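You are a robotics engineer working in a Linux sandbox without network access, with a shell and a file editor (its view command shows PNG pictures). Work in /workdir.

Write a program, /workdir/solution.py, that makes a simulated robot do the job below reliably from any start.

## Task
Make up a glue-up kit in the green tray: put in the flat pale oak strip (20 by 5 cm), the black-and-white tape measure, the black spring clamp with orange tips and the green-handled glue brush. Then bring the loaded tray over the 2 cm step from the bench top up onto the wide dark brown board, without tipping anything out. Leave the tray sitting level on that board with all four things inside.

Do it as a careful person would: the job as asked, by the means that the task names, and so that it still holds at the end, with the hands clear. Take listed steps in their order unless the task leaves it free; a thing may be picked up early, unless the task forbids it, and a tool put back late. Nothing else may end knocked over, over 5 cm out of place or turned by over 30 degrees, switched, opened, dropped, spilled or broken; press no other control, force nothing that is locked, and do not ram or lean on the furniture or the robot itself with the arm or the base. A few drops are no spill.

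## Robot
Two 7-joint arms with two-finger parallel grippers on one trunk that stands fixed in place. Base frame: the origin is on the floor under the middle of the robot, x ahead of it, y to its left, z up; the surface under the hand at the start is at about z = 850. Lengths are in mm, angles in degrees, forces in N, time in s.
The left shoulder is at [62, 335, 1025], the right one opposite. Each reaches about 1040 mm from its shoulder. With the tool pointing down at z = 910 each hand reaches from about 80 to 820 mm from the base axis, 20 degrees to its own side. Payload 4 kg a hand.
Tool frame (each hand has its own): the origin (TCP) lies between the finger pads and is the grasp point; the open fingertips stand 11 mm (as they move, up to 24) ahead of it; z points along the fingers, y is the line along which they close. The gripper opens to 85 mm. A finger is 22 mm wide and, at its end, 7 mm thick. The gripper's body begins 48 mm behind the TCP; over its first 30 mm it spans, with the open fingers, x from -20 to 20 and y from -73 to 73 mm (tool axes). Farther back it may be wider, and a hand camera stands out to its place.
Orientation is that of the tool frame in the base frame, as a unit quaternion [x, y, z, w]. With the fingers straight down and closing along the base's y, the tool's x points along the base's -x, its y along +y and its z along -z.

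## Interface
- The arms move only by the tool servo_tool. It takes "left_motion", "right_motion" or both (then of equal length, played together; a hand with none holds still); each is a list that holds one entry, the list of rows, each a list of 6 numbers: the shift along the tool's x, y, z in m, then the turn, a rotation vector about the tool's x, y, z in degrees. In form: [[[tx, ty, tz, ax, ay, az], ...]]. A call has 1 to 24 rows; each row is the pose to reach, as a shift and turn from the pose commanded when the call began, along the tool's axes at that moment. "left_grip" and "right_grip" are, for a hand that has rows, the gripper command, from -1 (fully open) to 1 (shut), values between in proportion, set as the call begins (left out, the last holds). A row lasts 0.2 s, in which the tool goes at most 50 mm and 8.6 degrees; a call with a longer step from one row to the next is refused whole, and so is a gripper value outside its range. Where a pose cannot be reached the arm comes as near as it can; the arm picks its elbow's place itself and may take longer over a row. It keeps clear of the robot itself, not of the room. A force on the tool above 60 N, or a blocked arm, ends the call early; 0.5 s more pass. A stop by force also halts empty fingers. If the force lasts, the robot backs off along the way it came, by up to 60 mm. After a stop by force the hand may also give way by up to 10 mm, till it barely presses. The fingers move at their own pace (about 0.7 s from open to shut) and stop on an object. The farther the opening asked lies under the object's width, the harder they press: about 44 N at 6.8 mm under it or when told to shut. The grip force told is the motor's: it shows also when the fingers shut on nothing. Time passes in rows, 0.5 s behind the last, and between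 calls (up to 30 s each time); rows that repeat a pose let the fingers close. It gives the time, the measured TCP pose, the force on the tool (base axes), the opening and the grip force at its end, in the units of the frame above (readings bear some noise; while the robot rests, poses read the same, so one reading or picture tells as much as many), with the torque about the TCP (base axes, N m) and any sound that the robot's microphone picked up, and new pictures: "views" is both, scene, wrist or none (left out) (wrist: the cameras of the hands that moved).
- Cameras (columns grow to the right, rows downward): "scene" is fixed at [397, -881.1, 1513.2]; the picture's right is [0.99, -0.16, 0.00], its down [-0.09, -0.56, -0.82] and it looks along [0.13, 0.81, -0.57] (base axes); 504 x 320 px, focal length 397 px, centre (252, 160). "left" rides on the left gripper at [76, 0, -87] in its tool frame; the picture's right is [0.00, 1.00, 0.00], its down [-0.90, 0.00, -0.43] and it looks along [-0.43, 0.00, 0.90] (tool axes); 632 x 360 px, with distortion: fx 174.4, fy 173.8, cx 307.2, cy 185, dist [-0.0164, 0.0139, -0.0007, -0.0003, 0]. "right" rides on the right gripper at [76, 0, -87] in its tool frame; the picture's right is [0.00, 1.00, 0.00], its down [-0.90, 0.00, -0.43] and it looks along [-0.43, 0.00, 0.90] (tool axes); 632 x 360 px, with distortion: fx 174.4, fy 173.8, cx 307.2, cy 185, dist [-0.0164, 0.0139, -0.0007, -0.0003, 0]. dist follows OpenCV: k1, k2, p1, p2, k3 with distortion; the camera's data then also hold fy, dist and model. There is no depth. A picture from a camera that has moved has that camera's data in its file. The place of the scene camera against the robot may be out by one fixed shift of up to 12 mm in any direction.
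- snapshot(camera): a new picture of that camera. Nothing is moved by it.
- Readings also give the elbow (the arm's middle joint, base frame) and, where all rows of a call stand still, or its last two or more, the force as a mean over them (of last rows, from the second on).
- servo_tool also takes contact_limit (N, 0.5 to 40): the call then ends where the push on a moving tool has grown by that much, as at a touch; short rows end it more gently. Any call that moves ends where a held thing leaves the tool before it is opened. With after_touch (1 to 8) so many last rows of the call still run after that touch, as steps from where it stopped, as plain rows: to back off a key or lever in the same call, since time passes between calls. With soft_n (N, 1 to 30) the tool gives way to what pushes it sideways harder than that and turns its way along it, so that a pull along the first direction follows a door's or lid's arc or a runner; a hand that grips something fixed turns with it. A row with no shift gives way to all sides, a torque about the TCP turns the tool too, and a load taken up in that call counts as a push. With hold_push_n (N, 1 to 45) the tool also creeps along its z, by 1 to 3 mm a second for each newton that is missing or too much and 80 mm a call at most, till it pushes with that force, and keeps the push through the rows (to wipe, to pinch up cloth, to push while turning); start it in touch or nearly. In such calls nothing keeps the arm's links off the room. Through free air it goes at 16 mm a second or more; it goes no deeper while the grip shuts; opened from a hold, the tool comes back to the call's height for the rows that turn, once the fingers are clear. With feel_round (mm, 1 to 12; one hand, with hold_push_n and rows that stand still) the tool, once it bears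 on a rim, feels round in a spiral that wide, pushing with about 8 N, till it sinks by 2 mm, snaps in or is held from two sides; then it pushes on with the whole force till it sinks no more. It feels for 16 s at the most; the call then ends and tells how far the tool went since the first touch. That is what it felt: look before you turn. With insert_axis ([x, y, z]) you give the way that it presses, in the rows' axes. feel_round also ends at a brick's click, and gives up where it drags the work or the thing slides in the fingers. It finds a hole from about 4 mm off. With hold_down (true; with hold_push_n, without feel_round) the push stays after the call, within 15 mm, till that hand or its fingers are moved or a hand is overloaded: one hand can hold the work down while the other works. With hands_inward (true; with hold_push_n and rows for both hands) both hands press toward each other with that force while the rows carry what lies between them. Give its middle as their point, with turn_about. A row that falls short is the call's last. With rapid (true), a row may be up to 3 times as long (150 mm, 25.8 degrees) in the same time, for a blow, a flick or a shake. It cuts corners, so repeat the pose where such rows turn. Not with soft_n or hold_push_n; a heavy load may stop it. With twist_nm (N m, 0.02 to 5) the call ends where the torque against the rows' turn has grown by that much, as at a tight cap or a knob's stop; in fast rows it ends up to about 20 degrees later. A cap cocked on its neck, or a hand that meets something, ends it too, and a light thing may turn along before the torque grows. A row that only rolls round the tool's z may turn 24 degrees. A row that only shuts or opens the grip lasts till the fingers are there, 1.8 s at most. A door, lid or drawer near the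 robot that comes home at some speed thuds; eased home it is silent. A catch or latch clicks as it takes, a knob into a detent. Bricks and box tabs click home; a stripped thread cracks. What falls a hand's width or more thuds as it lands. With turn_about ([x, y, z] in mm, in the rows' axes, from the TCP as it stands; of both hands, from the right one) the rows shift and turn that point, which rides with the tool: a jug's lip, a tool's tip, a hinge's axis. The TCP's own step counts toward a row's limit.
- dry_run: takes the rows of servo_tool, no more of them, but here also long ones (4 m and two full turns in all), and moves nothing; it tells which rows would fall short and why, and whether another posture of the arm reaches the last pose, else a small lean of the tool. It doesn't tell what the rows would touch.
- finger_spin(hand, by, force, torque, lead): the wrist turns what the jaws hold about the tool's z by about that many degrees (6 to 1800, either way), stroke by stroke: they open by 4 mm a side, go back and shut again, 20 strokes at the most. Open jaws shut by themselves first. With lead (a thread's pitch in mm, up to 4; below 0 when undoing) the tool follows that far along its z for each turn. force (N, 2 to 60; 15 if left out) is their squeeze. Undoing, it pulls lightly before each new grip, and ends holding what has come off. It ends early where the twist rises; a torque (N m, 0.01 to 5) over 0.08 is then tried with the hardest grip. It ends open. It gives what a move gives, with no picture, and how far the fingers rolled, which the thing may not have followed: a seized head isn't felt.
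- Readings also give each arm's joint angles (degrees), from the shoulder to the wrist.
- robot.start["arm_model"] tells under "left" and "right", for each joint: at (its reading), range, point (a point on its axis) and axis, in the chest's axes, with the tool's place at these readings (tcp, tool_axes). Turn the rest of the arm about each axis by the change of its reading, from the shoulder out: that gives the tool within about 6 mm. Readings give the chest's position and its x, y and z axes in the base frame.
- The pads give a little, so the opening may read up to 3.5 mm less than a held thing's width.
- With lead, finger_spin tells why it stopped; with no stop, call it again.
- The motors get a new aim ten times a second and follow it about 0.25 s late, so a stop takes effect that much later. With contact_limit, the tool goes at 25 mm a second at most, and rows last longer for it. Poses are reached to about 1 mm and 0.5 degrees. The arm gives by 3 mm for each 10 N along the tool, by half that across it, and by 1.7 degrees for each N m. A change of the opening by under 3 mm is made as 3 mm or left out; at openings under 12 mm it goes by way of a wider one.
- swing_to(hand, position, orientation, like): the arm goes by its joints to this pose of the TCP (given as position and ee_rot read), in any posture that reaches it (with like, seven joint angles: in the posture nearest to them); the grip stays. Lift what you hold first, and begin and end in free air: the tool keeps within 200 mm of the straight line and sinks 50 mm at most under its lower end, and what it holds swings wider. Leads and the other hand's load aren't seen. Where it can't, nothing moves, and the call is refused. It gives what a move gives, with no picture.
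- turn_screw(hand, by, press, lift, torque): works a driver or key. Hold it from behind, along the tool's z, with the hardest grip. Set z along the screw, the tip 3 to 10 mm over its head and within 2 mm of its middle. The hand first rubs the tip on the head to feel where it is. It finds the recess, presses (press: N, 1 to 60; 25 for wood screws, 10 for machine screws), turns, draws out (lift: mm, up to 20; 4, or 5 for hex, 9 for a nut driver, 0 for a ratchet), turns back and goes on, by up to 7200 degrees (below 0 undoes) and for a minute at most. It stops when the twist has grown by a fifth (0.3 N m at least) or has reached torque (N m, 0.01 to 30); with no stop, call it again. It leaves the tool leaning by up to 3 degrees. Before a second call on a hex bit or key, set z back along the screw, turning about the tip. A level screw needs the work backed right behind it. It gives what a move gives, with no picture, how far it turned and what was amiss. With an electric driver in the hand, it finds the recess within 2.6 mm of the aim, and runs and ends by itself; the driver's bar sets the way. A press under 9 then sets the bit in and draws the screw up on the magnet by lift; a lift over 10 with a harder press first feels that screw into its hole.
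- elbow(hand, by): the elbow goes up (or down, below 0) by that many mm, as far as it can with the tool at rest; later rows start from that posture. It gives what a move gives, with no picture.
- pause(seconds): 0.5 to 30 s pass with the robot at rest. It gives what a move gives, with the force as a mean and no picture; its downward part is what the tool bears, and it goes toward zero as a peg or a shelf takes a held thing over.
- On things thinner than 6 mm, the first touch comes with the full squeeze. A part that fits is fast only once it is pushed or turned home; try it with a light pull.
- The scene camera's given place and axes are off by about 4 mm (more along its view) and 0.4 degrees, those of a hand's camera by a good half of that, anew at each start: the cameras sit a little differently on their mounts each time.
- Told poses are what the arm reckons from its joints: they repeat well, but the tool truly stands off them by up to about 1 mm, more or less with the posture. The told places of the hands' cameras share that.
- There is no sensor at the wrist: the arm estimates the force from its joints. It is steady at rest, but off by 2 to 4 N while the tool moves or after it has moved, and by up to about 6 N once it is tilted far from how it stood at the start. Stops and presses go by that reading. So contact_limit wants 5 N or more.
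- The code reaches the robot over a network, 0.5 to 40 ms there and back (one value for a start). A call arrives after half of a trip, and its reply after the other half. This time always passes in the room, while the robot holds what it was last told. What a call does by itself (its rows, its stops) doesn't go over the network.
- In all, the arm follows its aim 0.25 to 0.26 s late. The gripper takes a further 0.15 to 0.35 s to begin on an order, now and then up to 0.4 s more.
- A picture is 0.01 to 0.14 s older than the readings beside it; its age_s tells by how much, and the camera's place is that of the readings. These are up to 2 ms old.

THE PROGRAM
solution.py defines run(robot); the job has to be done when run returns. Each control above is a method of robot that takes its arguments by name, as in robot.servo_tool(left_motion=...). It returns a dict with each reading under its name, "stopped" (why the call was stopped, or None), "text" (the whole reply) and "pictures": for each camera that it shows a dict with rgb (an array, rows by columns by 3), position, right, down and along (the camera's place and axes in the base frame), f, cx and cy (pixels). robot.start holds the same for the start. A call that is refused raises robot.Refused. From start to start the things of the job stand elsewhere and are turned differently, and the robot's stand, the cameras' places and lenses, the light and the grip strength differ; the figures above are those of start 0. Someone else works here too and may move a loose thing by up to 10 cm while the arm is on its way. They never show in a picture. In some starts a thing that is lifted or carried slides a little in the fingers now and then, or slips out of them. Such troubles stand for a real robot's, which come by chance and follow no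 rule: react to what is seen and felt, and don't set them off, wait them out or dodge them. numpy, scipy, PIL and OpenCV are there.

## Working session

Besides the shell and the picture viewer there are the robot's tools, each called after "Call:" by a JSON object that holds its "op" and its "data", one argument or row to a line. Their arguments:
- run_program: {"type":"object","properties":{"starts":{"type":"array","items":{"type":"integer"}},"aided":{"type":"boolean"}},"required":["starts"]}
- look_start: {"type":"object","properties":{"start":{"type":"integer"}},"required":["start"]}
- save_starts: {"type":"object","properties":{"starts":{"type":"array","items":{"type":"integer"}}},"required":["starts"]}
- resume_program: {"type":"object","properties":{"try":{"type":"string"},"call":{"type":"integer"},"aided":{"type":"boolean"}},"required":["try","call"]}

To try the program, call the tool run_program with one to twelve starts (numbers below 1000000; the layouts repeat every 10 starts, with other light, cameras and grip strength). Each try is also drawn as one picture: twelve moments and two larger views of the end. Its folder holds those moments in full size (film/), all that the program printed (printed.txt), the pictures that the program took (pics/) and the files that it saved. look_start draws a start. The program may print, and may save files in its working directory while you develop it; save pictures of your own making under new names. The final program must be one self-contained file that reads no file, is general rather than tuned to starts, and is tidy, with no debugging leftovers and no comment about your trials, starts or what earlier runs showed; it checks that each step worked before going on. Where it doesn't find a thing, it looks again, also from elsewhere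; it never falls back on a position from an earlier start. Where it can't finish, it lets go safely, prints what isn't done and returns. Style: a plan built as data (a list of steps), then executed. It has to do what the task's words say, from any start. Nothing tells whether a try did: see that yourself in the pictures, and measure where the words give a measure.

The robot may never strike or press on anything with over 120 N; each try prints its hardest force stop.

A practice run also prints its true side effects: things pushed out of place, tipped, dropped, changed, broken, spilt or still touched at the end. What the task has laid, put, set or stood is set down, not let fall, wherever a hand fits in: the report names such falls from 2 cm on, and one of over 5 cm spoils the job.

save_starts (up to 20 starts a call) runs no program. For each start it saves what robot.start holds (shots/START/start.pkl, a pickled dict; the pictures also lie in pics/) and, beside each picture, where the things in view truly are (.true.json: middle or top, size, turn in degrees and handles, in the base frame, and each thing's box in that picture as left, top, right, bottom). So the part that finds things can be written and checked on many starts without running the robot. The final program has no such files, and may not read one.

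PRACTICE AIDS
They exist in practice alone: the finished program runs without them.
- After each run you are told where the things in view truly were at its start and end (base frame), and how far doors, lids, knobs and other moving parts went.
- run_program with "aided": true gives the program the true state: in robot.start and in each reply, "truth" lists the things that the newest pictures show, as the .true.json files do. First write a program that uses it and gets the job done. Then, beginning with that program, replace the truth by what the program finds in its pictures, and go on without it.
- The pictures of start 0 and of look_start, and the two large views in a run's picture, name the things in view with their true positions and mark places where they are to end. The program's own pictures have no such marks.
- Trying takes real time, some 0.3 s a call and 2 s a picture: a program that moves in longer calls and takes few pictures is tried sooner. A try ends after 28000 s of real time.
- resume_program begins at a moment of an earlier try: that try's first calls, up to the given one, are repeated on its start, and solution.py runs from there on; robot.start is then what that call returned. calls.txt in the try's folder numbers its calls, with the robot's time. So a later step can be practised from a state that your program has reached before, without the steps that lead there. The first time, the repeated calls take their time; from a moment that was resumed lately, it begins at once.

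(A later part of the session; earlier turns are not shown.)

```bash
cd /workdir; cat dev/p5_job.py
```

```text
# ---------------------------------------------------------------- the robot

class Setback(Exception):
    """A step went otherwise than planned."""


class Rig:
    """The robot's controls, in terms of hand poses."""

    def __init__(self, robot):
        self.robot, self.readings = robot, dict(robot.start)
        chest = np.array(robot.start["chest position"])
        self.shoulders = {"left": chest + [60, 330, 0], "right": chest + [60, -330, 0]}
        self.offsets = {"scene": np.zeros(3)}       # camera: its true place less its told one, in its mount's axes

    def call(self, control, **arguments):
        try:
            reply = getattr(self.robot, control)(**arguments)
        except self.robot.Refused as refusal:
            raise Setback(f"{control} was refused: {refusal}") from refusal
        self.readings.update(reply)
        return reply

    def pose(self, hand):
        return hand_pose(self.readings, hand)

    def gap(self, hand):
        return self.readings[hand + "_finger_gap"]

    def view(self, camera):
        """A new picture. A hand camera's first one also serves to find its true place."""
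        picture = dict(self.call("snapshot", camera=camera)["pictures"][camera])
        bulk = robot_bulk(self.readings, self.shoulders)
        if camera not in self.offsets:
            self.offsets[camera] = mount_error(View(picture, bulk), self.pose(camera), min(self.gap(camera), 85))
        axes = tool_axes(self.pose(camera)) if camera in HANDS else np.eye(3)
        picture["position"] = picture["position"] + axes @ self.offsets[camera]
        return View(picture, bulk)

    def grip(self, hand, opening):
        self.call("servo_tool", **{hand + "_motion": [[[0.0] * 6] * 3],
                                   hand + "_grip": float(np.clip(1 - opening / 42.5, -1, 1))})

    def swing(self, hand, pose):
        """Goes through free air, into the posture that has the elbow up."""
        reply = self.call("swing_to", hand=hand, position=pose[:3].tolist(), like=posture(self.shoulders[hand], pose),
                          orientation=Rotation.from_matrix(tool_axes(pose)).as_quat().tolist())
        if reply["stopped"]:
            raise Setback(reply["stopped"])

    def move(self, hand, way, step=34, touch=None):
        """Follows the poses, step mm to a row. With touch (N), tells whether a touch ended the move."""
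        way = np.array([self.pose(hand), *way], float)
        way[:, 3] = np.unwrap(way[:, 3], period=360)
        poses = subdivide(way, step, step / 5)
        options = {"contact_limit": touch} if touch else {}
        for part in np.array_split(poses, math.ceil(len(poses) / 24)):
            here = self.pose(hand)
            axes = tool_axes(here)
            rows = np.hstack([(part[:, :3] - here[:3]) @ axes / 1000,
                              Rotation.from_matrix(axes.T @ tool_axes(part)).as_rotvec(degrees=True)])
            stopped = self.call("servo_tool", **{hand + "_motion": [rows.tolist()]}, **options)["stopped"]
            if stopped and touch and "force" in stopped:
                return True
            if stopped:
                raise Setback(stopped)
            if apart(self.pose(hand), part[-1]) > 14:
                raise Setback(f"the {hand} hand fell short")
        return False


# ---------------------------------------------------------------- the job

ITEMS = ("strip", "tape", "clamp", "brush")
# The tray's axis along which an item makes room for the others, and how far from the middle it has to keep.
ASIDE = {"strip": (1, 19), "tape": (0, 43)}
PARK = {"left": np.array([300, 560, 1130, 220, 0, 0.0]), "right": np.array([240, -590, 1130, 125, 0, 0.0])}
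STATIONS = ({"left": [(340, 280, 180), (660, 300, 180)], "right": [(370, -200, 180), (680, -230, 180)]},
            {"left": [(380, -130, 140), (660, -90, 150)], "right": [(380, 180, 220), (660, 130, 210)]},
            {"left": [(330, 120, 120), (600, 420, 270)], "right": [(600, -60, 230), (400, -380, 90)]})


@dataclasses.dataclass
class Move:
    """A thing's way from where it lies to a goal, with one grip of one hand."""
    name: str
    hand: str
    cost: float
    grip: np.void
    goal: np.ndarray
    final: bool     # the goal is where the thing is to end, not a stop on the way


class Job:
    def __init__(self, robot):
        self.rig = Rig(robot)
        self.things = {}        # name: its latest sighting
        self.bench = self.clutter = None
        self.surveyed = self.reviewed = False
        self.out = set(HANDS)   # the hands that are not parked
        self.held = None        # the move whose thing is in the hand
        self.fallen = set()     # things that have slipped from the hand and not been taken up again
        self.trying = None      # the hand, and its pose, with which a thing is about to be taken or set down
        self.misses = {hand: [] for hand in HANDS}      # such poses at which that has failed

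    # ---- what is known

    def known(self, *names):
        return all(name in self.things for name in names)

    def in_tray(self, name):
        if not self.known(name, "tray"):
            return False
        thing = self.things[name]
        place = relative(self.things["tray"].place, thing.place)
        return bool((np.abs(place[:2]) < TRAY_INSIDE).all() and place[2] < TRAY_RIM - 5
                    and (np.abs(from_thing(place, thing.shape.corners)[:, :2]) < TRAY_INSIDE + 14).all())

    def contents(self):
        return [name for name in ITEMS if self.in_tray(name)]

    def packed(self, name):
        return self.in_tray(name) and name not in self.fallen

    def on_board(self):
        if not self.known("board", "tray"):
            return False
        u, v, z, heading, *lean = relative(self.things["board"].place, self.things["tray"].place)
        return abs(u) < 95 and abs(v) < 20 and z > 15 and abs(wrap(heading, 180)) < 30 and math.hypot(*lean) < 3

    def inner_side(self, name):
        """How far an item keeps from the tray's middle, along the axis on which it makes room."""
        thing, axis = self.things[name], ASIDE[name][0]
        place = relative(self.things["tray"].place, thing.place)
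        return (from_thing(place, thing.shape.corners)[:, axis] * np.sign(place[axis])).min()

    def out_of_the_way(self, name):
        """Whether an item leaves room for the next ones, or these are in already."""
        return self.inner_side(name) > ASIDE[name][1] or self.contents()[-1] != name

    def held_place(self):
        return compose(self.rig.pose(self.held.hand), relative(self.held.grip["pose"], flat(0, 0, 0)))

    def with_load(self, name):
        return [name, *(self.contents() if name == "tray" else ())]

    def obstacles(self, without=None):
        gone = self.with_load(without)
        return Obstacles(self.clutter, [thing for name, thing in self.things.items() if name not in gone])

    def note(self, name, sighting):
        """Takes a thing's new place; what is in the tray goes with the tray."""
        if name == "tray":
            for item in self.contents():
                local = relative(self.things[name].place, self.things[item].place)
                self.things[item].place = compose(sighting.place, local)
        self.things[name] = sighting

    # ---- looking

    def supports(self, name):
        """What the thing may lie on besides the bench, the topmost first, each with its top's height."""
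        names = [] if name in ("board", "cup") else ["board"] if name == "tray" else ["strip", "tray", "board"]
        found = [(other, self.things[other]) for other in names if other != name and self.known(other)]
        return [(thing, thing.place[2] + (TRAY_FLOOR if other == "tray" else thing.shape.height))
                for other, thing in found if other != "strip" or other in self.contents()]

    def possible(self, name, sighting):
        """Whether an item could lie there, which it cannot where it would reach through the tray's wall."""
        if name not in ITEMS or not self.known("tray"):
            return True
        corners = from_thing(relative(self.things["tray"].place, sighting.place), sighting.shape.corners)
        beyond = (np.abs(corners[corners[:, 2] < TRAY_RIM - 8, :2]) - TRAY_INSIDE).max(1)
        return not (beyond > 10).any() or not (beyond < -8).any()

    def locate(self, name, views, nearby=False, leaning=False):
        """Looks for the thing, all over the bench or nearby its last place; tells whether it is found.
        The simplest explanation is preferred: that it has stayed, else that it lies level."""
        last, supports, found = self.things.get(name), self.supports(name), {}
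        near = overlap(self.bench, around(last.place, 140)) if last else None
        settled = nearby or name in ITEMS and self.packed(name)
        if name == "board" and self.known("board", "tray") and over(self.things["tray"], last):
            views = [view.without(self.things["tray"].cover()) for view in views]
        if last:
            found[fit(last.shape, views, last.place, (1.3, 0.5))] = 1.15
        for shape in SHAPES[name]:
            for support, z in [*supports, (None, BENCH)]:
                area = near if nearby else self.bench
                area = overlap(area, around(support.place, support.shape.radius)) if support else area
                found.update((sighting, 1) for sighting in level_sightings(shape, views, area, z)
                             if support is next((under for under, _ in supports if over(sighting, under)), None))
            if leaning and last:
                found.update(dict.fromkeys(leaning_sightings(shape, views, near), 0.87))

        def credible(sighting):
            away = settled and (sighting.shape is not last.shape or math.dist(sighting.place[:3], last.place[:3]) > 15)
            least = sighting.shape.least * (1.5 / math.sqrt(np.clip(sighting.seen, 0.3, 1)) if away else 1)
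            return sighting.seen > 0.3 and sighting.quality > least and self.possible(name, sighting)

        best = max(filter(credible, found), key=lambda sighting: sighting.quality * found[sighting], default=None)
        if best and last and abs(wrap(best.place[3] - last.place[3])) > 90 and best.shape.period == 180:
            best.place = compose(best.place, flat(0, 0, 0, 180))
        if best:
            self.note(name, best)
        return bool(best)

    def view(self, camera):
        view = self.rig.view(camera).confine(self.bench)
        if self.held:
            return view.without(Sighting(self.things[self.held.name].shape, self.held_place()).cover())
        return view

    def look(self, hand, needed, also=()):
        """Finds these things again from where the hand is; the needed ones have to be seen.
        Tells whether the hand's camera was of use: the scene camera alone only shows a big change."""
        views = [self.view(hand), self.view("scene")]
        for name in (*needed, *also):
            before = self.things[name]
            found = self.locate(name, views, nearby=True)
            if views[0].usable and not found and name in needed:
                raise Setback(f"the {name} is not to be seen")
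            if not views[0].usable and apart(self.things[name].place, before.place) < 20:
                self.note(name, before)
        return views[0].usable

    def survey(self):
        """Looks over the whole bench with all cameras, from further stations if anything is missing."""
        close, sought = [], [name for name in SHAPES if name != "cup" or not self.known(name)]
        for stations in STATIONS:
            for hand in sorted(HANDS, key=lambda hand: hand not in self.out):
                self.rise(hand)
                for x, y, heading in stations[hand]:
                    self.rig.swing(hand, np.array([x, y, FREE_AIR, heading, -25, 0]))
                    close.append(self.rig.view(hand))
                self.park(hand)
            scene = self.rig.view("scene")
            if not any(view.usable for view in (*close, scene)):
                raise Setback("no camera gives a picture of any use")
            self.bench = bench_area([*close, scene])
            views = [view.confine(self.bench) for view in (*close, scene)]
            if self.locate("tray", close):
                self.align(scene, self.things["tray"])
            missing = [name for name in sought if not self.locate(name, views, leaning=name in self.fallen)]
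            missing = [name for name in missing if not self.locate(name, views, leaning=True)]
            missing = [name for name in missing if name not in self.contents() or name in self.fallen]
            if not missing and (stations is not STATIONS[0] or all(view.usable for view in close)):
                break
        if set(missing) - {"cup", *self.contents()}:
            raise Setback("not found: " + ", ".join(missing))
        self.clutter = clutter_heights(views, self.things, self.bench)
        self.surveyed = True

    def align(self, scene, thing):
        """Makes the scene camera agree with the hands' cameras on a thing that they have found."""
        shifted = fit(thing.shape, [scene], thing.place, (5, 5, 5, 1.3, 0.5))
        if shifted.quality > thing.shape.least:
            shift = np.float32(thing.place - shifted.place)[:3]
            scene.eye, self.rig.offsets["scene"] = scene.eye + shift, self.rig.offsets["scene"] + shift

    # ---- getting about

    def rise(self, hand):
        """Brings the hand into free air, from where it may swing."""
        self.out.add(hand)
        pose = self.rig.pose(hand)
        if pose[2] < FREE_AIR - 10 and self.clutter is None:
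            self.rig.move(hand, [raised(pose, FREE_AIR - pose[2])])
        elif pose[2] < FREE_AIR - 10:
            self.travel(hand, ready_pose(self.rig.shoulders[hand], pose))

    def park(self, hand):
        self.rise(hand)
        self.rig.swing(hand, PARK[hand])
        self.out.remove(hand)

    def park_all(self, but=None):
        for hand in sorted(self.out - {but}):
            self.park(hand)

    def travel(self, hand, pose):
        """Takes the hand, and what it holds, round everything on the bench to this pose."""
        bulk, step, sag, name = hand_points(round(min(self.rig.gap(hand), 85)), False), 34, 12, None
        if self.held:
            name, grip = self.held.name, self.held.grip["carry"]
            bulk = np.vstack([bulk, (self.things[name].shape.sole - grip[:3]) @ tool_axes(grip)])
            step, sag = (16, 18) if name == "tray" else (30, 28)
        way = route(self.rig.shoulders[hand], self.rig.pose(hand), pose, bulk, self.obstacles(name), sag, self.bench)
        if way is None:
            raise Setback(f"there is no free way for the {hand} hand")
        self.rig.move(hand, subdivide(way, 999, 90), step)
        if apart(self.rig.pose(hand), pose) > 1.5:
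            self.rig.move(hand, [pose], step)

    def reach(self, hand, pose, opening):
        """Brings the empty hand, with this opening, to a pose over the bench."""
< truncated lines 296-319 >
...      return goals_in_tray(shape, self.things["tray"].place, obstacles, ASIDE.get(name, [None])[0])

    def pick_costs(self, name, hand, grips):
        return pick_costs(self.arm(hand), self.things[name].place, grips, self.level(name),
                          self.obstacles(), self.obstacles(name))

    def regrip_costs(self, name, grips):
        """What the grips would cost with the thing, and its load, lying level and by itself on the bench."""
        place, parts = self.things[name].place, [self.things[part] for part in self.with_load(name)]
        level = flat(*place[:2], BENCH, place[3])
        parts = [Sighting(part.shape, compose(level, relative(place, part.place))) for part in parts]
        return grip_costs(level, grips, Obstacles(np.full_like(self.clutter, BENCH), parts))

    def plan(self, name):
        """The best move to where the thing is to end; or to a place on the bench from which there is a better one."""
        thing, level = self.things[name], self.level(name)
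        grips, obstacles = grips_of(thing.shape), self.obstacles(name)
        picks = {hand: self.pick_costs(name, hand, grips) for hand in HANDS}

        def cheapest(goals, final):
            move = None
            for hand in HANDS:
                bound = move.cost if move else np.inf
                best = best_pair(self.arm(hand), grips, picks[hand], *goals, level, obstacles, bound)
                if best:
                    move = Move(name, hand, *best, final)
            return move

        goals = self.goals(name, obstacles)
        move = cheapest(goals, True)
        if not move or name in ITEMS and move.cost > goals[1].min() + STOPOVER:
            places, costs = goals_on_bench(thing.shape, self.bench, obstacles)
            regrips = self.regrip_costs(name, grips)
            onward = np.min([onward_costs(self.arm(hand), places, grips, regrips, *goals, level, obstacles)
                             for hand in HANDS], 0)
            onward[onward + STOPOVER > (move.cost if move else np.inf)] = np.inf
            move = cheapest((places, costs + DETOUR * apart(places, thing.place) + onward), False) or move
        if not move:
            raise Setback(f"neither hand can bring the {name} to its place")
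        return move

    def aim(self, move, goals, obstacles):
        """Gives the move the best of these goals for the grip it has, the nearer the better."""
        places, costs = goals
        costs = costs + 0.03 * apart(places, move.goal)
        best = best_pair(self.arm(move.hand), np.array([move.grip]), np.zeros(1), places, costs,
                         self.level(move.name), obstacles)
        if best:
            move.goal = best[2]
        return bool(best)

    # ---- handling

    def approach(self, name):
        """Plans a move and brings the hand up to the thing, till that is seen where the plan has it."""
        for _ in range(4):
            move, planned = self.plan(name), self.things[name]
            before = planned.place.copy()
            self.trying = move.hand, taking(before, move.grip)
            self.reach(move.hand, backed(self.trying[1], LOOK_BACK), move.grip["opening"])
            self.look(move.hand, [name])
            thing = self.things[name]
            if (thing.shape is planned.shape and apart(thing.place, before) < 16
                    and self.pick_costs(name, move.hand, np.array([move.grip]))[0] < np.inf):
                return move
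        raise Setback(f"the {name} is not where it was seen")

    def close_in(self, move, pose):
        self.rig.move(move.hand, [backed(pose, 70)])
        self.rig.move(move.hand, [pose], 8, touch=10)
        if apart(self.rig.pose(move.hand), pose) > 6:
            raise Setback(f"a finger met something on the way to the {move.name}")

    def grasp(self, move):
        """Takes the thing, but only if it is seen between the fingers or, where they hide it, from further back."""
        hand, thing = move.hand, self.things[move.name]
        pose = taking(thing.place, move.grip)
        self.reviewed = False
        self.close_in(move, pose)
        self.look(hand, [], ["tray", "board"] if move.name == "tray" else [move.name])
        hidden = self.things[move.name] is thing
        if hidden:
            self.rig.move(hand, [backed(pose, LOOK_BACK)], 12)
            self.look(hand, [move.name])
        if math.dist(self.things[move.name].place[:2], thing.place[:2]) > 15:
            raise Setback(f"the {move.name} is not between the fingers as planned")
        if hidden:
            self.close_in(move, pose)
        self.rig.grip(hand, 0)
        if not self.gripping(move):
            raise Setback(f"the fingers did not close on the {move.name} as they should")
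        self.held, self.trying = move, None
        self.fallen.discard(move.name)
        self.lift(move, thing.place)
        if not self.gripping(move):
            raise Setback(f"the {move.name} does not sit well in the fingers")

    def lift(self, move, place):
        """Lifts the held thing straight up, or aslant from under something that overhangs it."""
        level, shifts = self.level(move.name), flat_places(range(-42, 43, 6), range(-42, 43, 6), 0, [0])
        sole = from_thing((place + shifts) * [1, 1, 0, 1, 0, 0], raised(self.things[move.name].shape.sole, level))
        costs = cramped(self.obstacles(move.name).clearance(sole), 10, -np.inf) + 0.2 * np.linalg.norm(shifts, axis=1)
        self.rig.move(move.hand, [hover(place + shifts[costs.argmin()], level, move.grip)], 12)

    def gripping(self, move):
        width = move.grip["width"]
        return abs(self.rig.gap(move.hand) - width) < (2 if width < 6 else 3 + 0.1 * width)

    def holding(self):
        return self.held is not None and self.rig.gap(self.held.hand) > 1.2

    def carry(self, move):
        """Brings the held thing over its goal, till that is seen to be still the right place."""
        for _ in range(4):
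            self.travel(move.hand, hover(move.goal, self.level(move.name), move.grip))
            if not self.holding():
                raise Setback(f"the {move.name} has slipped")
            if not move.final:
                return
            if move.name == "tray":
                self.look(move.hand, [], ["board"])     # the tray may hide it
            else:
                self.look(move.hand, ["tray"])
            before, obstacles = move.goal, self.obstacles(move.name)
            if not self.aim(move, self.goals(move.name, obstacles), obstacles):
                break
            if apart(move.goal, before) < 20:
                return
        raise Setback(f"there is no place for the {move.name} with this grip")

    def set_down(self, move):
        pose = compose(move.goal, move.grip["pose"])
        self.trying = move.hand, pose
        self.rig.move(move.hand, [hover(move.goal, self.level(move.name), move.grip)], 12)
        heights = [math.inf]
        while len(heights) < 3 or heights[-1] < heights[-2] - 2:
            way = [raised(pose, min(heights[-1], 15)), raised(pose, -30)]
            self.rig.move(move.hand, way, 5, touch=12 if move.name == "tray" else 7)
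            heights.append(self.rig.pose(move.hand)[2] - pose[2])
            if heights[-1] < 3:
                break
        if heights[-1] > 18 and move.name != "tray":
            raise Setback(f"the {move.name} met something above its place")
        self.let_go(move, move.goal)

    def let_go(self, move, place):
        """Opens the hand, draws it away and notes where the thing should lie now."""
        self.rig.grip(move.hand, max(self.rig.gap(move.hand), move.grip["width"]) + RELEASE)
        self.held = self.trying = None
        self.note(move.name, Sighting(self.things[move.name].shape, place.copy()))
        above = raised(self.rig.pose(move.hand), max(self.level(move.name) - place[2], 20))
        self.rig.move(move.hand, [above], 12)
        self.draw_back(move.hand)

    def draw_back(self, hand):
        """Draws the hand back along its fingers, leaning it no more than the arm needs for that."""
        leans = combinations([0], [0], [0], [0], range(-12, 13, 4), range(-12, 13, 4))
        poses = backed(self.rig.pose(hand), 45) + leans
        ease = np.minimum(reach_margin(self.rig.shoulders[hand], poses), 2) - 0.05 * np.abs(leans).sum(1)
        self.rig.move(hand, [poses[ease.argmax()]])

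    def look_again(self, hand, name):
        """Finds a thing that has been handled, and with it the tray and what is in it."""
        also = [other for other in self.contents() if other != name]
        if name == "tray":
            self.surveyed = self.look(hand, [name], ["board", *also])
        else:
            self.surveyed = self.look(hand, ["tray", name] if self.in_tray(name) else [name], also)

    def put_aside(self, move):
        """Sets the held thing down on the nearest free place on the bench."""
        obstacles, pose = self.obstacles(move.name), self.rig.pose(move.hand)
        move.goal, move.final = self.held_place(), False
        self.rig.move(move.hand, [raised(pose, max(self.level(move.name) - move.goal[2], 0))], 12)
        if self.aim(move, goals_on_bench(self.things[move.name].shape, self.bench, obstacles), obstacles):
            self.carry(move)
            self.set_down(move)

    def recover(self):
        """After a setback: puts down what is still held, frees the hand and has the bench looked over."""
        self.surveyed = False
        if self.trying:
            self.misses[self.trying[0]].append(self.trying[1])
            self.trying = None
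        if self.held:
            self.rig.grip(self.held.hand, 0)
        if self.holding():
            with contextlib.suppress(Setback):
                self.put_aside(self.held)
        if self.holding():
            with contextlib.suppress(Setback):
                self.rig.move(self.held.hand, [raised(self.rig.pose(self.held.hand), -220)], 9, touch=8)
        if self.held:
            x, y, _, heading = self.held_place()[:4]
            self.note(self.held.name, Sighting(self.things[self.held.name].shape, flat(x, y, BENCH, heading)))
            self.fallen.add(self.held.name)
            self.held = None
        for hand in self.out:
            pose = self.rig.pose(hand)
            if pose[2] < FREE_AIR - 10:
                with contextlib.suppress(Setback):
                    self.rig.grip(hand, self.rig.gap(hand) + 10)
                    self.rig.move(hand, [raised(pose, max(965 - pose[2], 15))], 12)

    # ---- the steps

    def bring(self, name):
        """One move of a thing toward where it is to end. One that fell in is set down anew, if it can be taken."""
        try:
            move = self.approach(name)
            self.grasp(move)
        finally:
            if self.in_tray(name):
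                self.fallen.discard(name)
        self.carry(move)
        self.set_down(move)
        self.look_again(move.hand, name)

    def push_aside(self, name):
        """Pushes an item up to the tray's wall with shut fingers, to leave room for the next ones."""
        tray, thing, axis = self.things["tray"].place, self.things[name], ASIDE[name][0]
        local, near = relative(tray, thing.place), self.inner_side(name)
        squared = np.ptp((thing.shape.corners @ spin(2, -90 * round(local[3] / 90)))[:, axis])
        obstacles, options = self.obstacles(name), []
        for hand, heading, tilt in itertools.product(HANDS, range(0, 360, 90), TILTS):
            thicker = 0 if heading % 180 == 90 * (1 - axis) else 3 + 0.1 * abs(tilt)
            spots = np.tile(raised(local[:3], 6.5), (2, 1))
            spots[:, axis] = np.sign(local[axis]) * (np.array([near - 22, TRAY_INSIDE[axis] - squared - 8]) - thicker)
            way = np.array([compose(tray, grip_pose(spot, heading, tilt, 0)) for spot in spots])
            cost = (TILTS[tilt] + thicker + cramped(hand_room(obstacles, way, np.zeros(2)), 8, 0).max()
                    + self.arm(hand).cost(way, raised(way, 90)).max() + 5 * (hand not in self.out))
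            options.append((cost, hand, way))
        cost, hand, (first, last) = min(options, key=lambda option: option[0])
        if cost < np.inf:
            self.reach(hand, raised(first, 90), 0)
            if not self.rig.move(hand, [first], 8, touch=8):
                self.rig.move(hand, [last], 5, touch=10)
            self.rig.move(hand, [first, raised(first, 90)], 12)
            self.draw_back(hand)
            self.rig.grip(hand, 60)
            self.look_again(hand, name)

    def review(self):
        """Takes both hands clear and sees that the tray stands where it was put; in doubt, asks for a survey."""
        self.park_all()
        before = self.things["tray"]
        found = self.locate("tray", [self.view("scene")], nearby=True)
        self.surveyed = found and apart(self.things["tray"].place, before.place) < 40
        self.note("tray", before)
        self.reviewed = True


@dataclasses.dataclass(eq=False)
class Step:
    text: str
    act: object
    done: object
    tries: int = 10
    needed: bool = True


def packing(name, text):
    return Step(f"put the {text} in the tray", lambda job: job.bring(name), lambda job: job.packed(name))


def making_room(name, text):
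    return Step(f"push the {text} to the tray's side", lambda job: job.push_aside(name),
                lambda job: job.out_of_the_way(name), tries=2, needed=False)


PLAN = [
    Step("find the things on the bench", Job.survey, lambda job: job.surveyed, tries=30),
    packing("strip", "oak strip"),
    making_room("strip", "oak strip"),
    packing("tape", "tape measure"),
    making_room("tape", "tape measure"),
    packing("clamp", "spring clamp"),
    packing("brush", "glue brush"),
    Step("bring the tray up onto the board", lambda job: job.bring("tray"), Job.on_board),
    Step("take the hands clear and look at the result", Job.review, lambda job: job.reviewed),
]
MOST_SETBACKS_IN_A_ROW = 7


def run(robot):
    """Works at the first step that isn't done, till all are or one has used up its tries."""
    job, tried, failed = Job(robot), collections.Counter(), collections.Counter()
    while True:
        step = next((step for step in PLAN if not step.done(job) and (step.needed or tried[step] < step.tries)), None)
        if step is None:
            print("Done: the tray stands on the board with all four things in it.")
            return
        if tried[step] == step.tries or failed[step] == MOST_SETBACKS_IN_A_ROW:
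            break
        tried[step] += 1
        try:
            step.act(job)
            failed[step] = 0
        except Setback as setback:
            print(f"Setback while trying to {step.text}: {setback}")
            failed[step] += 1
            job.recover()
    with contextlib.suppress(Setback):
        job.park_all()
    for step in PLAN:
        if step.needed and not step.done(job):
            print("Not done:", step.text)
```

```bash
cd /workdir; sed -n 292,322p dev/p5_job.py; cat dev/p9_dev.py; cat t20.py; cat lg.sh; cat t4.py; ls
```

```text
            self.rig.move(hand, [pose], step)

    def reach(self, hand, pose, opening):
        """Brings the empty hand, with this opening, to a pose over the bench."""
        if self.out != {hand} or apart(self.rig.pose(hand), pose) > 160:
            self.park_all(but=hand)
            self.rise(hand)
            self.rig.swing(hand, ready_pose(self.rig.shoulders[hand], pose))
        self.rig.grip(hand, opening)
        self.travel(hand, pose)

    # ---- planning

    def level(self, name):
        """The height at which a thing's underside is carried."""
        if name == "tray":
            return BENCH + self.things["board"].shape.height + 30
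        tops = [self.things[item].place[2] + self.things[item].shape.height for item in self.contents() if item != name]
        return max([self.things["tray"].place[2] + TRAY_RIM + 10, *tops]) + 31

    def arm(self, hand):
        return Arm(self.rig.shoulders[hand], self.misses[hand])

    def goals(self, name, obstacles):
        shape = self.things[name].shape
        if name == "tray":
            return goals_on_board(shape, self.things["board"], obstacles)
        return goals_in_tray(shape, self.things["tray"].place, obstacles, ASIDE.get(name, [None])[0])

    def pick_costs(self, name, hand, grips):
        return pick_costs(self.arm(hand), self.things[name].place, grips, self.level(name),

# ---- development logging
import pickle, time
_LOG, _PICS, _T = [], [], {}
_NAMES={'tray':'green order tray','board':'short walnut board','cup':'pencil cup','strip':'oak offcut','tape':'tape measure','clamp':'spring clamp','brush':'glue brush'}
def _f(x): return ','.join(f'{v:.0f}' if abs(v)>=10 else f'{v:.1f}' for v in x)
def _say(*a):
    _LOG.append(' '.join(map(str,a)))
def _truth(n):
    t=_T.get(_NAMES[n])
    if not t: return None
    p=flat(*t['centre'][:2],t['foot_top_z'][0],t['yaw'])
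    if n=='clamp': p=compose(p,flat(0,-21.5,0))
    return p
_call=Rig.call
def _call2(self,control,**k):
    self.n=getattr(self,'n',0)+1
    r=_call(self,control,**k)
    if r.get('truth'):
        _T.clear(); _T.update({x['name']:x for x in r['truth']})
    if control=='snapshot':
        j=_JOB[0]
        _PICS.append((self.n,k['camera'],r['pictures'][k['camera']],{a:b for a,b in self.readings.items() if a not in('pictures','text','truth')},dict(_T),
            {n:(SHAPES[n].index(s.shape),s.place.copy()) for n,s in j.things.items()},(j.held.name,j.held_place()) if j.held else None,dict(self.offsets)))
        _say(f"  #{self.n} snap {k['camera']} pic{len(_PICS)-1}")
    else:
        h=k.get('hand') or ('left' if 'left_motion' in k else 'right')
        held=getattr(_JOB[0],'held',None); extra=''
        if held and _truth(held.name) is not None:
            d=relative(_JOB[0].held_place(),_truth(held.name))[:4]; d[3]=wrap(d[3],180)
            extra=f"inhand {_f(d)} tilt {_T[_NAMES[held.name]]['tilt']}"
        _say(f"  #{self.n} t{r['t']} {control[:5]} {h[0]} {_f(self.pose(h))} m{reach_margin(self.shoulders[h],self.pose(h)):.0f} gap {self.gap(h)} F {_f(r[h+'_contact_force'])} J {_f(np.array(r[h+'_joint angles'])[[0,2,4,5,6]])}",
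             'limit' if 'contact_limit' in k else '', 'STOP '+r['stopped'].split('):')[-1][:28 if 'contact_limit' in k else 150] if r['stopped'] else '', 'FAR' if 'far as the arm can' in r['text'] else '', extra, ('SOUND '+str(r.get('sound'))) if r.get('sound') else '')
    return r
Rig.call=_call2
_locate=Job.locate
def _locate2(self,name,views,**k):
    old=self.things[name].place.copy() if name in self.things else None
    ok=_locate(self,name,views,**k); t=_truth(name); s=self.things.get(name)
    msg=f"    locate {name} {'ok' if ok else 'MISSED'}"
    if s is not None:
        msg+=f" {SHAPES[name].index(s.shape)} at {_f(s.place if s.place[4:].any() else s.place[:4])} q{s.quality:.2f} s{s.seen:.1f}"
        if old is not None: msg+=f" moved {np.hypot(*(old-s.place)[:2]):.0f}"
        if t is not None:
            d=relative(t,s.place)[:4]; d[3]=wrap(d[3],s.shape.period); msg+=f" err {_f(d)}"+(f" TILT{_T[_NAMES[name]]['tilt']}" if _T[_NAMES[name]]['tilt']>3 else '')+(' BAD' if ok and np.hypot(*d[:2])>7 or ok and (abs(d[3])>7 and name!='cup') else '')
    _say(msg); return ok
Job.locate=_locate2
def _wrap(name):
    f=getattr(Job,name)
    def g(self,*a):
        _say(name.upper(), *[(f"{x.name} {x.hand} grip {_f(x.grip['pose'][:5])} open {x.grip['opening']:.0f} goal {_f(x.goal[:4])} {'' if x.final else 'RELAY'}" if isinstance(x,Move) else x) for x in a])
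        try: return f(self,*a)
        except Setback as e:
            _say('SETBACK in',name,e); raise
    setattr(Job,name,g)
for _n in ('approach','grasp','carry','set_down','recover','look_again'): _wrap(_n)
_JOB=[None]
_init=Job.__init__
def _init2(self,robot):
    _JOB[0]=self; _init(self,robot)
Job.__init__=_init2
_run=run
def run(robot):
    t0=time.time()
    try: _run(robot)
    finally:
        _say('real',round(time.time()-t0),'cpu',round(time.process_time()),'MB',__import__('resource').getrusage(0).ru_maxrss//1024)
        j=_JOB[0]
        open('dev.txt','w').write('\n'.join(_LOG)+'\n'); np.save('clutter.npy',(j.clutter-850).clip(0,255).astype(np.uint8)) if j.clutter is not None else 0; pickle.dump((_PICS,j.bench),open('log.pkl','wb'))

# ---- test only: let go of things on the way
INJECT={}
_move=Rig.move
_RNG=[None]
def _move2(self,hand,way,step=34,touch=None):
    j=_JOB[0]
    if _RNG[0] is None: _RNG[0]=np.random.default_rng(int(abs(self.robot.start['pictures']['scene']['rgb'].astype(int).sum())))
    if j.held and step in(16,30) and INJECT.get(j.held.name) and apart(self.pose(hand),way[-1])>60:
        p,lo,hi=INJECT.pop(j.held.name)
        if _RNG[0].random()<p:
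            w=np.array([self.pose(hand),*way],float); w[:,3]=np.unwrap(w[:,3],period=360); P=subdivide(w,20,6)
            f=_RNG[0].uniform(lo,hi); _move(self,hand,P[:max(1,int(f*len(P)))],step)
            _say('INJECT',j.held.name,round(f,2),_f(j.held_place())); self.grip(hand,min(85,self.gap(hand)+25)); self.grip(hand,0)
            raise Setback('injected drop')
    return _move(self,hand,way,step,touch)
Rig.move=_move2
# why no grip? loads the last state of a logged run
from t4 import *
def load(run,k=-1):
    P,A=pickle.load(open(f'runs/{run}/log.pkl','rb')); j=Sim(0); j.bench=A
    H=np.load(f'runs/{run}/clutter.npy').astype(np.float32)+850; H[H>=1105]=1750; j.clutter=H
    j.things={n:Sighting(SHAPES[n][i],p.copy()) for n,(i,p) in P[k][5].items()}; return j
def why(j,name):
    th=j.things[name]; G=grips_of(th.shape); O,Oo=j.obstacles(),j.obstacles(name); lv=j.level(name)
    print(name,th.place.round(),'in tray frame',relative(j.things['tray'].place,th.place).round(),j.in_tray(name))
    P=taking(th.place,G); r=hand_room(O,P,G['opening']); r2=hand_room(Oo,P,G['opening'])
    jaws = combinations((-11, 0, 11), np.linspace(-0.5, 0.5, 31), [6]) * np.ones((len(G), 1, 1)); jaws[..., 1] *= G["opening"][:, None]
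    bj=Oo.clearance(from_tool(P,jaws))
    print(' grips',len(G),'room>-3',(r>-3).sum(),'max',r.max().round(),'| others only',(r2>-3).sum(),r2.max().round(),'| between',(bj>=0).sum(),'| all',((r>-3)&(bj>=0)).sum(),'| lift',[(lift_costs(j.arm(h),th.place,G,lv)<np.inf).sum() for h in HANDS], 'picks',[(j.pick_costs(name,h,G)<np.inf).sum() for h in HANDS])
if __name__=='__main__':
    for run,name in (('033_start231','clamp'),('033_start248','clamp'),('033_start242','clamp')): why(load(run),name)
    for run,name in (('033_start231','clamp'),('033_start248','clamp')):
        j=load(run); j.fallen.add(name); t0=time.time()
        try: m=j.plan(name); print(m.hand,m.cost,m.grip['pose'].round(),m.goal.round(),m.final,taking(j.things[name].place,m.grip).round(),time.time()-t0)
        except Setback as e: print(e,time.time()-t0)
#!/bin/sh
# brief log: set-downs, setbacks, doubtful sightings
for d in "$@"; do for f in /workdir/runs/$d*/dev.txt; do echo "== $f"; grep -E "^GRASP|INJECT|SETBACK|BAD|MISSED|FAR|SOUND|^real|left the tool|RELAY" $f | cut -c1-135; done; done
# offline planning with a stand-in robot that reaches every pose
from vdev import *
import sys, vdev
store=pickle.load(open('v/store.pkl','rb'))
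class Fake:
    shoulders=SH
    def __init__(s): s.p={h:PARK[h].copy() for h in HANDS}; s.g={h:85 for h in HANDS}; s.width=None; s.notes=[]
    def pose(s,h): p=s.p[h].copy(); p[3]=wrap(p[3]); return p
    def gap(s,h): return s.g[h]
    def grip(s,h,o): s.g[h]=min(85,o) if o>0 or s.width is None else s.width
    def swing(s,h,p):
        m=reach_margin(SH[h],p)
        if m<0: s.notes.append(f'swing{m:.0f}')
        s.p[h]=np.array(p,float)
    def move(s,h,way,step=34,touch=None):
        way=np.array([s.p[h],*way],float); way[:,3]=np.unwrap(way[:,3],period=360)
        if touch and abs(way[-1][2]-s.goalz+30)<1e-6: way[-1][2]+=30
        m=reach_margin(SH[h],subdivide(way,20,5)).min()
        if m<-1: s.notes.append(f'move{m:.0f}{h[0]}{way[0].round()[:5]}{way[-1].round()[:5]}')
        s.p[h]=way[-1]; return False
class Sim(Job):
    def __init__(s,i,jit=None):
        A,H,T=store[i]; s.rig=Fake(); s.rig.goalz=0; s.bench,s.clutter=A,H; s.things={n:Sighting(SHAPES[n][k],flat(*p)) for n,(k,p) in T.items()}
        s.surveyed=True; s.reviewed=False; s.out=set(); s.held=None; s.misses={h:[] for h in HANDS}; s.trying=None; s.fallen=set(); s.txt=[]
    def look(s,*a): return True
    def review(s): s.park_all(); s.reviewed=True
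    def grasp(s,m):
        s.rig.width=m.grip['width']; th=s.things[m.name]; O=s.obstacles()
        p=compose(th.place,m.grip['pose']); s.room=hand_room(O,p[None],np.array([m.grip['opening']]))[0]; s.m0=reach_margin(SH[m.hand],p); super().grasp(m); s.rig.width=None
    def set_down(s,m):
        p=compose(m.goal,m.grip['pose']); s.rig.goalz=p[2]; g=m.grip['pose']; O=s.obstacles(m.name)
        ref=s.things['board' if m.name=='tray' else 'tray'].place
        I=lambda x:','.join(f'{v:.0f}' for v in x)
        s.txt.append(f"{m.name:5} {m.hand[0]} c{m.cost:.0f} g({I(g[[0,1,3,4]])}) o{m.grip['opening']-m.grip['width']:.0f} r{s.room:.0f} m{s.m0:.0f}/{reach_margin(SH[m.hand],p):.0f} ->{'' if m.final else 'RELAY'}({I(relative(ref,m.goal) [:4] if m.final else m.goal[:4])}) r{hand_room(O,p[None],np.array([m.grip['width']+8]))[0]:.0f}/{O.clearance(from_thing(raised(m.goal,1),s.things[m.name].shape.sole)):.0f} {' '.join(s.rig.notes)}"); s.rig.notes=[]
        super().set_down(m)
    def push_aside(s,n):
        super().push_aside(n); t=s.things['tray'].place; l=relative(t,s.things[n].place); a=ASIDE[n][0]; l[a]=np.sign(l[a])*(51 if a else 82); s.things[n].place=compose(t,l); s.rig.notes.append('pushed '+n)
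ROUTES=[]
_route=vdev.route
def _r(sh,a,b,bulk,O,sag,bench):
    t0=time.time(); w=_route(sh,a,b,bulk,O,sag,bench)
    if w is not None and sag>12:
        P=subdivide(w,10,4); ROUTES.append((w,bulk,O)); JOB.rig.notes.append(f"[room{O.clearance(raised(from_tool(P,bulk),-sag)).min():.0f} up{w[:,2].max()-max(a[2],b[2]):.0f} turn{w[-1,3]-w[0,3]:.0f} {time.time()-t0:.1f}s]") if apart(a,b)>30 else 0
    return w
vdev.route=_r
def picture():
    im=None
    for w,bulk,O in ROUTES:
        if im is None: im=np.stack([np.clip((O.heights-850)*3,0,255)]*3,-1).astype(np.uint8); k=0
        if apart(w[0],w[-1])<30: continue
        c=[(0,255,255),(255,255,255),(0,128,255),(0,255,0),(255,128,0),(255,0,255)][k%6]; k+=1
        cv2.polylines(im,[((w[:,:2]-MAP_ORIGIN)/2).astype(np.int32)],False,c,2)
    ROUTES.clear(); return cv2.resize(im[::-1][70:-60],None,fx=.62,fy=.62,interpolation=cv2.INTER_AREA)
def go(job):
    global JOB; JOB=job
    tried=collections.Counter()
    while (step:=next((st for st in PLAN if not st.done(job)),None)) and tried[step]<3:
        tried[step]+=1
        try: (job.review() if step.act is Job.review else step.act(job))
        except Setback as e: job.txt.append('SETBACK '+step.text+' '+str(e)); break
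if __name__=='__main__':
  for i in map(int,sys.argv[1:]):
    t0=time.time(); job=Sim(i)
    if os.environ.get('LYING'): job.things['tape']=Sighting(SHAPES['tape'][1],job.things['tape'].place)
    pass; go(job); print(i,f'{time.time()-t0:.0f}s'); print('\n'.join('   '+t for t in job.txt),flush=True); cv2.imwrite(f'v/r{i}.png',picture())
a.txt
b.txt
build.sh
col.py
data.py
dev
dev_v1
dev_v2
dev_v3
ed.py
flips.py
lg.sh
mont.py
pics
proj.py
runs
sh.py
shots
solution.py
solution_v2_10of10.py
start0
t1.py
t10.py
t11.py
t12.py
t13.py
t14.py
t15.py
t16.py
t17.py
t18.py
t19.py
t2.py
t20.py
t21.py
t22.py
t23.py
t3.py
t4.py
t5.py
t6.py
t7.py
t8.py
t9.py
tr.py
v
vdev.py
```

```bash
cd /workdir; ls runs | tail -30; cat runs/041_269/printed.txt | head -80
```

```text
034_start231
035_start248
036_start231
037_start248
038_start231
039_start248
040_start247
040_start250
040_start251
040_start252
040_start253
040_start254
040_start255
040_start256
040_start257
040_start258
040_start259
040_start267
041_start254
041_start260
041_start261
041_start262
041_start263
041_start264
041_start265
041_start266
041_start268
041_start269
041_start274
041_start277cat: runs/041_269/printed.txt: No such file or directory
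```

```bash
cd /workdir; cat runs/041_start269/printed.txt | head -40; grep -vE "snap|^  #" runs/041_start269/dev.txt | cut -c1-170 | head -70; ls runs/041_start269; cat t23.py
```

```text
Setback while trying to put the oak strip in the tray: stopped in row 19 (left hand): the held thing left the tool; the commanded pose is now the measured one
Setback while trying to put the oak strip in the tray: neither hand can bring the strip to its place
Setback while trying to put the oak strip in the tray: neither hand can bring the strip to its place
Setback while trying to put the oak strip in the tray: neither hand can bring the strip to its place
Setback while trying to put the oak strip in the tray: neither hand can bring the strip to its place
Setback while trying to put the oak strip in the tray: neither hand can bring the strip to its place
Setback while trying to put the oak strip in the tray: neither hand can bring the strip to its place
Not done: put the oak strip in the tray
Not done: put the tape measure in the tray
Not done: put the spring clamp in the tray
Not done: put the glue brush in the tray
Not done: bring the tray up onto the board
Not done: take the hands clear and look at the result
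    locate tray ok 0 at 398,-216,850,27 q0.61 s1.9 err 0.7,0.3,0.0,0.2
    locate board ok 0 at 813,-286,850,29 q0.63 s2.7 err -1.7,-1.0,0.0,-0.5
    locate tray ok 0 at 398,-216,850,27 q0.63 s2.7 moved 0 err 0.7,0.3,0.0,0.2
    locate cup ok 0 at 475,31,850,0.0 q0.40 s3.0
    locate strip ok 0 at 631,192,850,4.9 q0.53 s4.6 err 1.4,2.2,0.0,-0.1
    locate tape ok 0 at 626,-60,850,32 q0.49 s4.4 err 2.5,0.3,0.0,2.0
    locate clamp ok 0 at 283,146,850,53 q0.33 s2.2 err 1.0,-0.3,1.0,0.8
    locate brush ok 0 at 331,324,850,179 q0.61 s2.8 err -1.3,-1.5,0.0,-0.1
APPROACH strip
    locate strip ok 0 at 630,192,850,5.4 q0.59 s1.7 moved 1 err 0.3,1.5,0.0,0.4
GRASP strip left grip 0.0,0.0,24,180,0.0 open 62 goal 393,-206,854,27 
    locate strip ok 0 at 630,191,850,5.4 q0.65 s1.0 moved 1 err 0.3,0.7,0.0,0.4
CARRY strip left grip 0.0,0.0,24,180,0.0 open 62 goal 393,-206,854,27 
SETBACK in carry stopped in row 19 (left hand): the held thing left the tool; the commanded pose is now the measured one
RECOVER
    locate tray ok 0 at 398,-216,850,27 q0.61 s1.9 moved 0 err 0.3,0.5,0.0,0.2
    locate board ok 0 at 813,-286,850,30 q0.64 s2.7 moved 0 err -2.0,-1.4,0.0,-0.4
    locate tray ok 0 at 398,-216,850,27 q0.63 s2.8 moved 0 err 0.3,0.5,0.0,0.2
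    locate strip ok 0 at 335,110,850,57 q0.55 s2.9 moved 40 err 2.9,-0.8,0.0,0.1
    locate tape ok 0 at 626,-61,850,32 q0.50 s4.4 moved 0 err 2.2,-0.1,0.0,2.0
    locate clamp ok 0 at 284,146,850,53 q0.32 s2.5 moved 1 err 1.4,-1.0,1.0,1.1
    locate brush ok 0 at 331,325,850,178 q0.57 s2.3 moved 1 err -0.8,-2.8,0.0,-0.8
APPROACH strip
SETBACK in approach neither hand can bring the strip to its place
RECOVER
    locate tray ok 0 at 398,-216,850,27 q0.62 s1.9 moved 0 err 0.3,0.5,0.0,0.2
    locate board ok 0 at 814,-286,850,29 q0.65 s2.7 moved 0 err -2.4,-1.2,0.0,-0.5
    locate tray ok 0 at 398,-216,850,27 q0.64 s2.8 moved 0 err 0.3,0.5,0.0,0.2
    locate strip ok 0 at 335,110,850,57 q0.55 s2.9 moved 0 err 2.6,-0.3,0.0,-0.2
    locate tape ok 0 at 626,-60,850,32 q0.50 s4.4 moved 0 err 2.5,0.3,0.0,2.0
    locate clamp ok 0 at 284,146,850,53 q0.32 s2.5 moved 0 err 1.4,-1.0,1.0,1.1
    locate brush ok 0 at 331,324,850,178 q0.56 s2.3 moved 0 err -0.8,-2.3,0.0,-0.8
APPROACH strip
SETBACK in approach neither hand can bring the strip to its place
RECOVER
    locate tray ok 0 at 398,-217,850,27 q0.61 s1.9 moved 0 err 0.0,0.1,0.0,0.2
    locate board ok 0 at 813,-286,850,29 q0.64 s2.7 moved 0 err -2.0,-1.4,0.0,-0.5
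    locate tray ok 0 at 398,-217,850,27 q0.63 s2.8 moved 0 err 0.0,0.1,0.0,0.2
    locate strip ok 0 at 335,110,850,57 q0.55 s2.9 moved 1 err 2.5,-1.0,0.0,-0.2
    locate tape ok 0 at 626,-61,850,31 q0.49 s4.4 moved 0 err 2.2,-0.1,0.0,1.2
    locate clamp ok 0 at 284,146,850,53 q0.32 s2.5 moved 1 err 0.8,-1.5,1.0,1.1
    locate brush ok 0 at 331,324,850,178 q0.57 s2.3 moved 0 err -1.3,-2.3,0.0,-0.8
APPROACH strip
SETBACK in approach neither hand can bring the strip to its place
RECOVER
    locate tray ok 0 at 398,-217,850,27 q0.61 s1.9 moved 0 err 0.0,0.1,0.0,0.2
    locate board ok 0 at 814,-286,850,30 q0.64 s2.7 moved 0 err -2.4,-1.2,0.0,-0.4
    locate tray ok 0 at 398,-217,850,27 q0.63 s2.8 moved 0 err 0.0,0.1,0.0,0.2
    locate strip ok 0 at 335,110,850,57 q0.55 s2.8 moved 0 err 2.5,-1.0,0.0,0.1
    locate tape ok 0 at 626,-61,850,31 q0.50 s4.4 moved 0 err 2.2,-0.1,0.0,1.2
    locate clamp ok 0 at 284,146,850,53 q0.31 s2.5 moved 0 err 1.2,-1.2,1.0,1.1
    locate brush ok 0 at 331,325,850,178 q0.60 s2.3 moved 1 err -0.8,-2.8,0.0,-0.8
APPROACH strip
SETBACK in approach neither hand can bring the strip to its place
RECOVER
    locate tray ok 0 at 398,-217,850,27 q0.61 s1.9 moved 0 err 0.5,-0.1,0.0,0.2
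    locate board ok 0 at 814,-286,850,30 q0.64 s2.7 moved 0 err -2.4,-1.2,0.0,-0.4
    locate tray ok 0 at 398,-217,850,27 q0.63 s2.8 moved 0 err 0.5,-0.1,0.0,0.2
    locate strip ok 0 at 335,110,850,57 q0.55 s2.9 moved 0 err 2.5,-1.0,0.0,0.1
    locate tape ok 0 at 626,-61,850,32 q0.49 s4.4 moved 0 err 2.2,-0.1,0.0,2.0
    locate clamp ok 0 at 284,146,850,53 q0.32 s2.5 moved 0 err 1.2,-1.2,1.0,1.1
    locate brush ok 0 at 331,324,850,178 q0.58 s2.2 moved 0 err -0.8,-2.3,0.0,-0.8
APPROACH strip
SETBACK in approach neither hand can bring the strip to its place
RECOVER
    locate tray ok 0 at 398,-217,850,27 q0.60 s1.9 moved 0 err 0.5,-0.1,0.0,0.2
    locate board ok 0 at 813,-286,850,29 q0.64 s2.7 moved 0 err -2.0,-1.4,0.0,-0.5
    locate tray ok 0 at 398,-217,850,27 q0.63 s2.7 moved 0 err 0.5,-0.1,0.0,0.2
    locate strip ok 0 at 335,110,850,57 q0.55 s2.8 moved 0 err 2.9,-0.8,0.0,0.1
    locate tape ok 0 at 626,-61,850,31 q0.50 s4.4 moved 0 err 2.2,-0.1,0.0,1.2
calls.txt
clutter.npy
dev.txt
film
film.png
log.pkl
pics
printed.txt
solution.py
from t20 import *
P,A=pickle.load(open('runs/040_start254/log.pkl','rb')); k=[i for i,p in enumerate(P) if p[0]==103][0]
j=load('040_start254',k); m=j.plan('clamp'); print(m.hand,m.cost,m.grip['pose'].round(),m.final); j.rig.p[m.hand]=taking(j.things['clamp'].place,m.grip); print(j.rig.p[m.hand].round()); j.lift(m,j.things['clamp'].place); print(j.rig.p[m.hand].round())
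```

View /workdir/v/m.png

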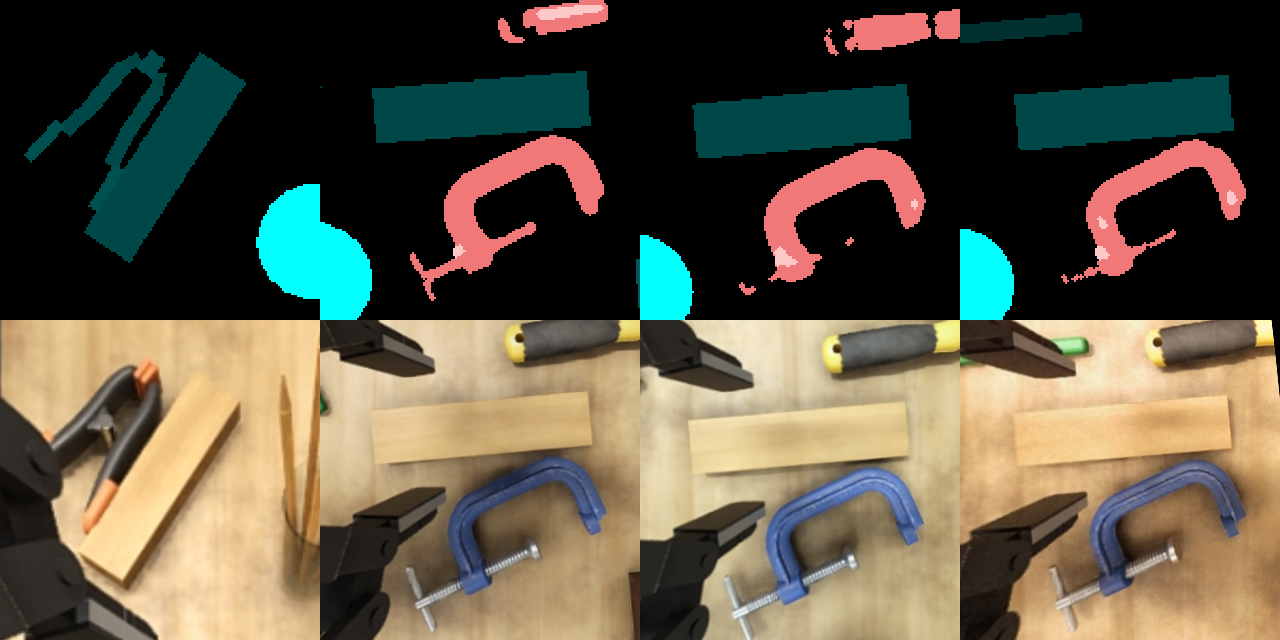

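```bash
cd /workdir; cat vdev.py; cat build.sh; cat ed.py; ls shots | wc -l; ls shots/100 shots/100/pics; grep -n "clutter" t*.py | head -20; cat /tmp/res.py
```

```text
from data import *
import os,time
for f in ('p0_head','p1_geom','p2_view','p3_find','p4_plan','p5_job'):
    if os.path.exists(f'/workdir/dev/{f}.py'): exec(open(f'/workdir/dev/{f}.py').read())
SH={'left':np.array([60.,330,1025]),'right':np.array([60.,-330,1025])}
def mk(V):
    vs=[View(p,robot_bulk(st,SH)) for tag,c,p,st in V]; A=bench_area(vs)
    for v in vs: v.confine(A); v.area=A
    return vs
def false(v):
    im=np.zeros(v.tone.shape,np.float32)
    for k,c in dict(green=(0,255,0),brown=(160,0,160),orange=(0,0,255),grey=(160,100,60),white=(95,155,195),pencil=(0,128,128),oak=(0,110,110)).items():
        im+=v.colour(k)[...,None]*np.float32(c)
    im=im*(0.35+0.65*v.clear[...,None])+ (1-v.clear[...,None])*np.float32([0,0,50])
    return np.clip(im,0,255).astype(np.uint8)
NAMES={'tray':'green order tray','board':'short walnut board','cup':'pencil cup','strip':'oak offcut','tape':'tape measure','clamp':'spring clamp','brush':'glue brush'}
def true_place(n,t):
    p=flat(*t['centre'][:2],t['foot_top_z'][0],t['yaw'])
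    if n=='clamp': p=compose(p,flat(0,-21.5,0)); p[2]=t['centre'][2]-12
    return p
def err(n,s,t):
    d=relative(true_place(n,t),s.place); d[3]=wrap(d[3],s.shape.period); return d
#!/bin/sh
cd /workdir
cat dev/p0_head.py dev/p1_geom.py dev/p2_view.py dev/p3_find.py dev/p4_plan.py dev/p5_job.py > solution.py
if [ "$1" = dev ]; then cat dev/p9_dev.py >> solution.py; echo "$2" >> solution.py; fi
python3 -c "import solution" && wc -l solution.py
def sub(f,a,b,n=1):
    s=open(f'/workdir/dev/{f}.py').read(); assert s.count(a)>=1,(f,a); assert n!=1 or s.count(a)==1,(f,a,s.count(a)); open(f'/workdir/dev/{f}.py','w').write(s.replace(a,b))
def between(f,a,b,new):
    """replaces from the start of a up to (not including) b"""
    s=open(f'/workdir/dev/{f}.py').read(); i=s.index(a); j=s.index(b,i+1) if b else len(s); open(f'/workdir/dev/{f}.py','w').write(s[:i]+new+s[j:])
120
shots/100:
pics
start.pkl

shots/100/pics:
000_left.json
000_left.png
000_left.true.json
000_right.json
000_right.png
000_right.true.json
000_scene.json
000_scene.png
000_scene.true.json
t20.py:5:    H=np.load(f'runs/{run}/clutter.npy').astype(np.float32)+850; H[H>=1105]=1750; j.clutter=H
t3.py:7:    H=clutter_heights(vs,things,A)
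t4.py:23:        A,H,T=store[i]; s.rig=Fake(); s.rig.goalz=0; s.bench,s.clutter=A,H; s.things={n:Sighting(SHAPES[n][k],flat(*p)) for n,(k,p) in T.items()}
t9.py:4:    P,A=load(run); j=Sim(0); j.bench=A; j.clutter=np.load(glob.glob(f'runs/{run}*/clutter.npy')[0]).astype(np.float32)+850
_init3=Rig.__init__
def _i(self,robot):
    robot.start.setdefault('chest position',[0,0,1025]); robot.start['pictures'].setdefault('scene',{'rgb':np.zeros(3)}); _init3(self,robot)
Rig.__init__=_i
_sv=Job.survey
def _sv2(self):
    if self.clutter is None:
        self.fallen|=set(FALLEN)
        low=min(HANDS,key=lambda h:self.rig.gap(h))
        for n in FALLEN: self.things[n]=Sighting(SHAPES[n][0],flat(*self.rig.pose(low)[:2],850,self.rig.pose(low)[3]))
        for h in HANDS: self.rise(h); self.rig.grip(h,85)
    _sv(self)
PLAN[0].act=_sv2
```

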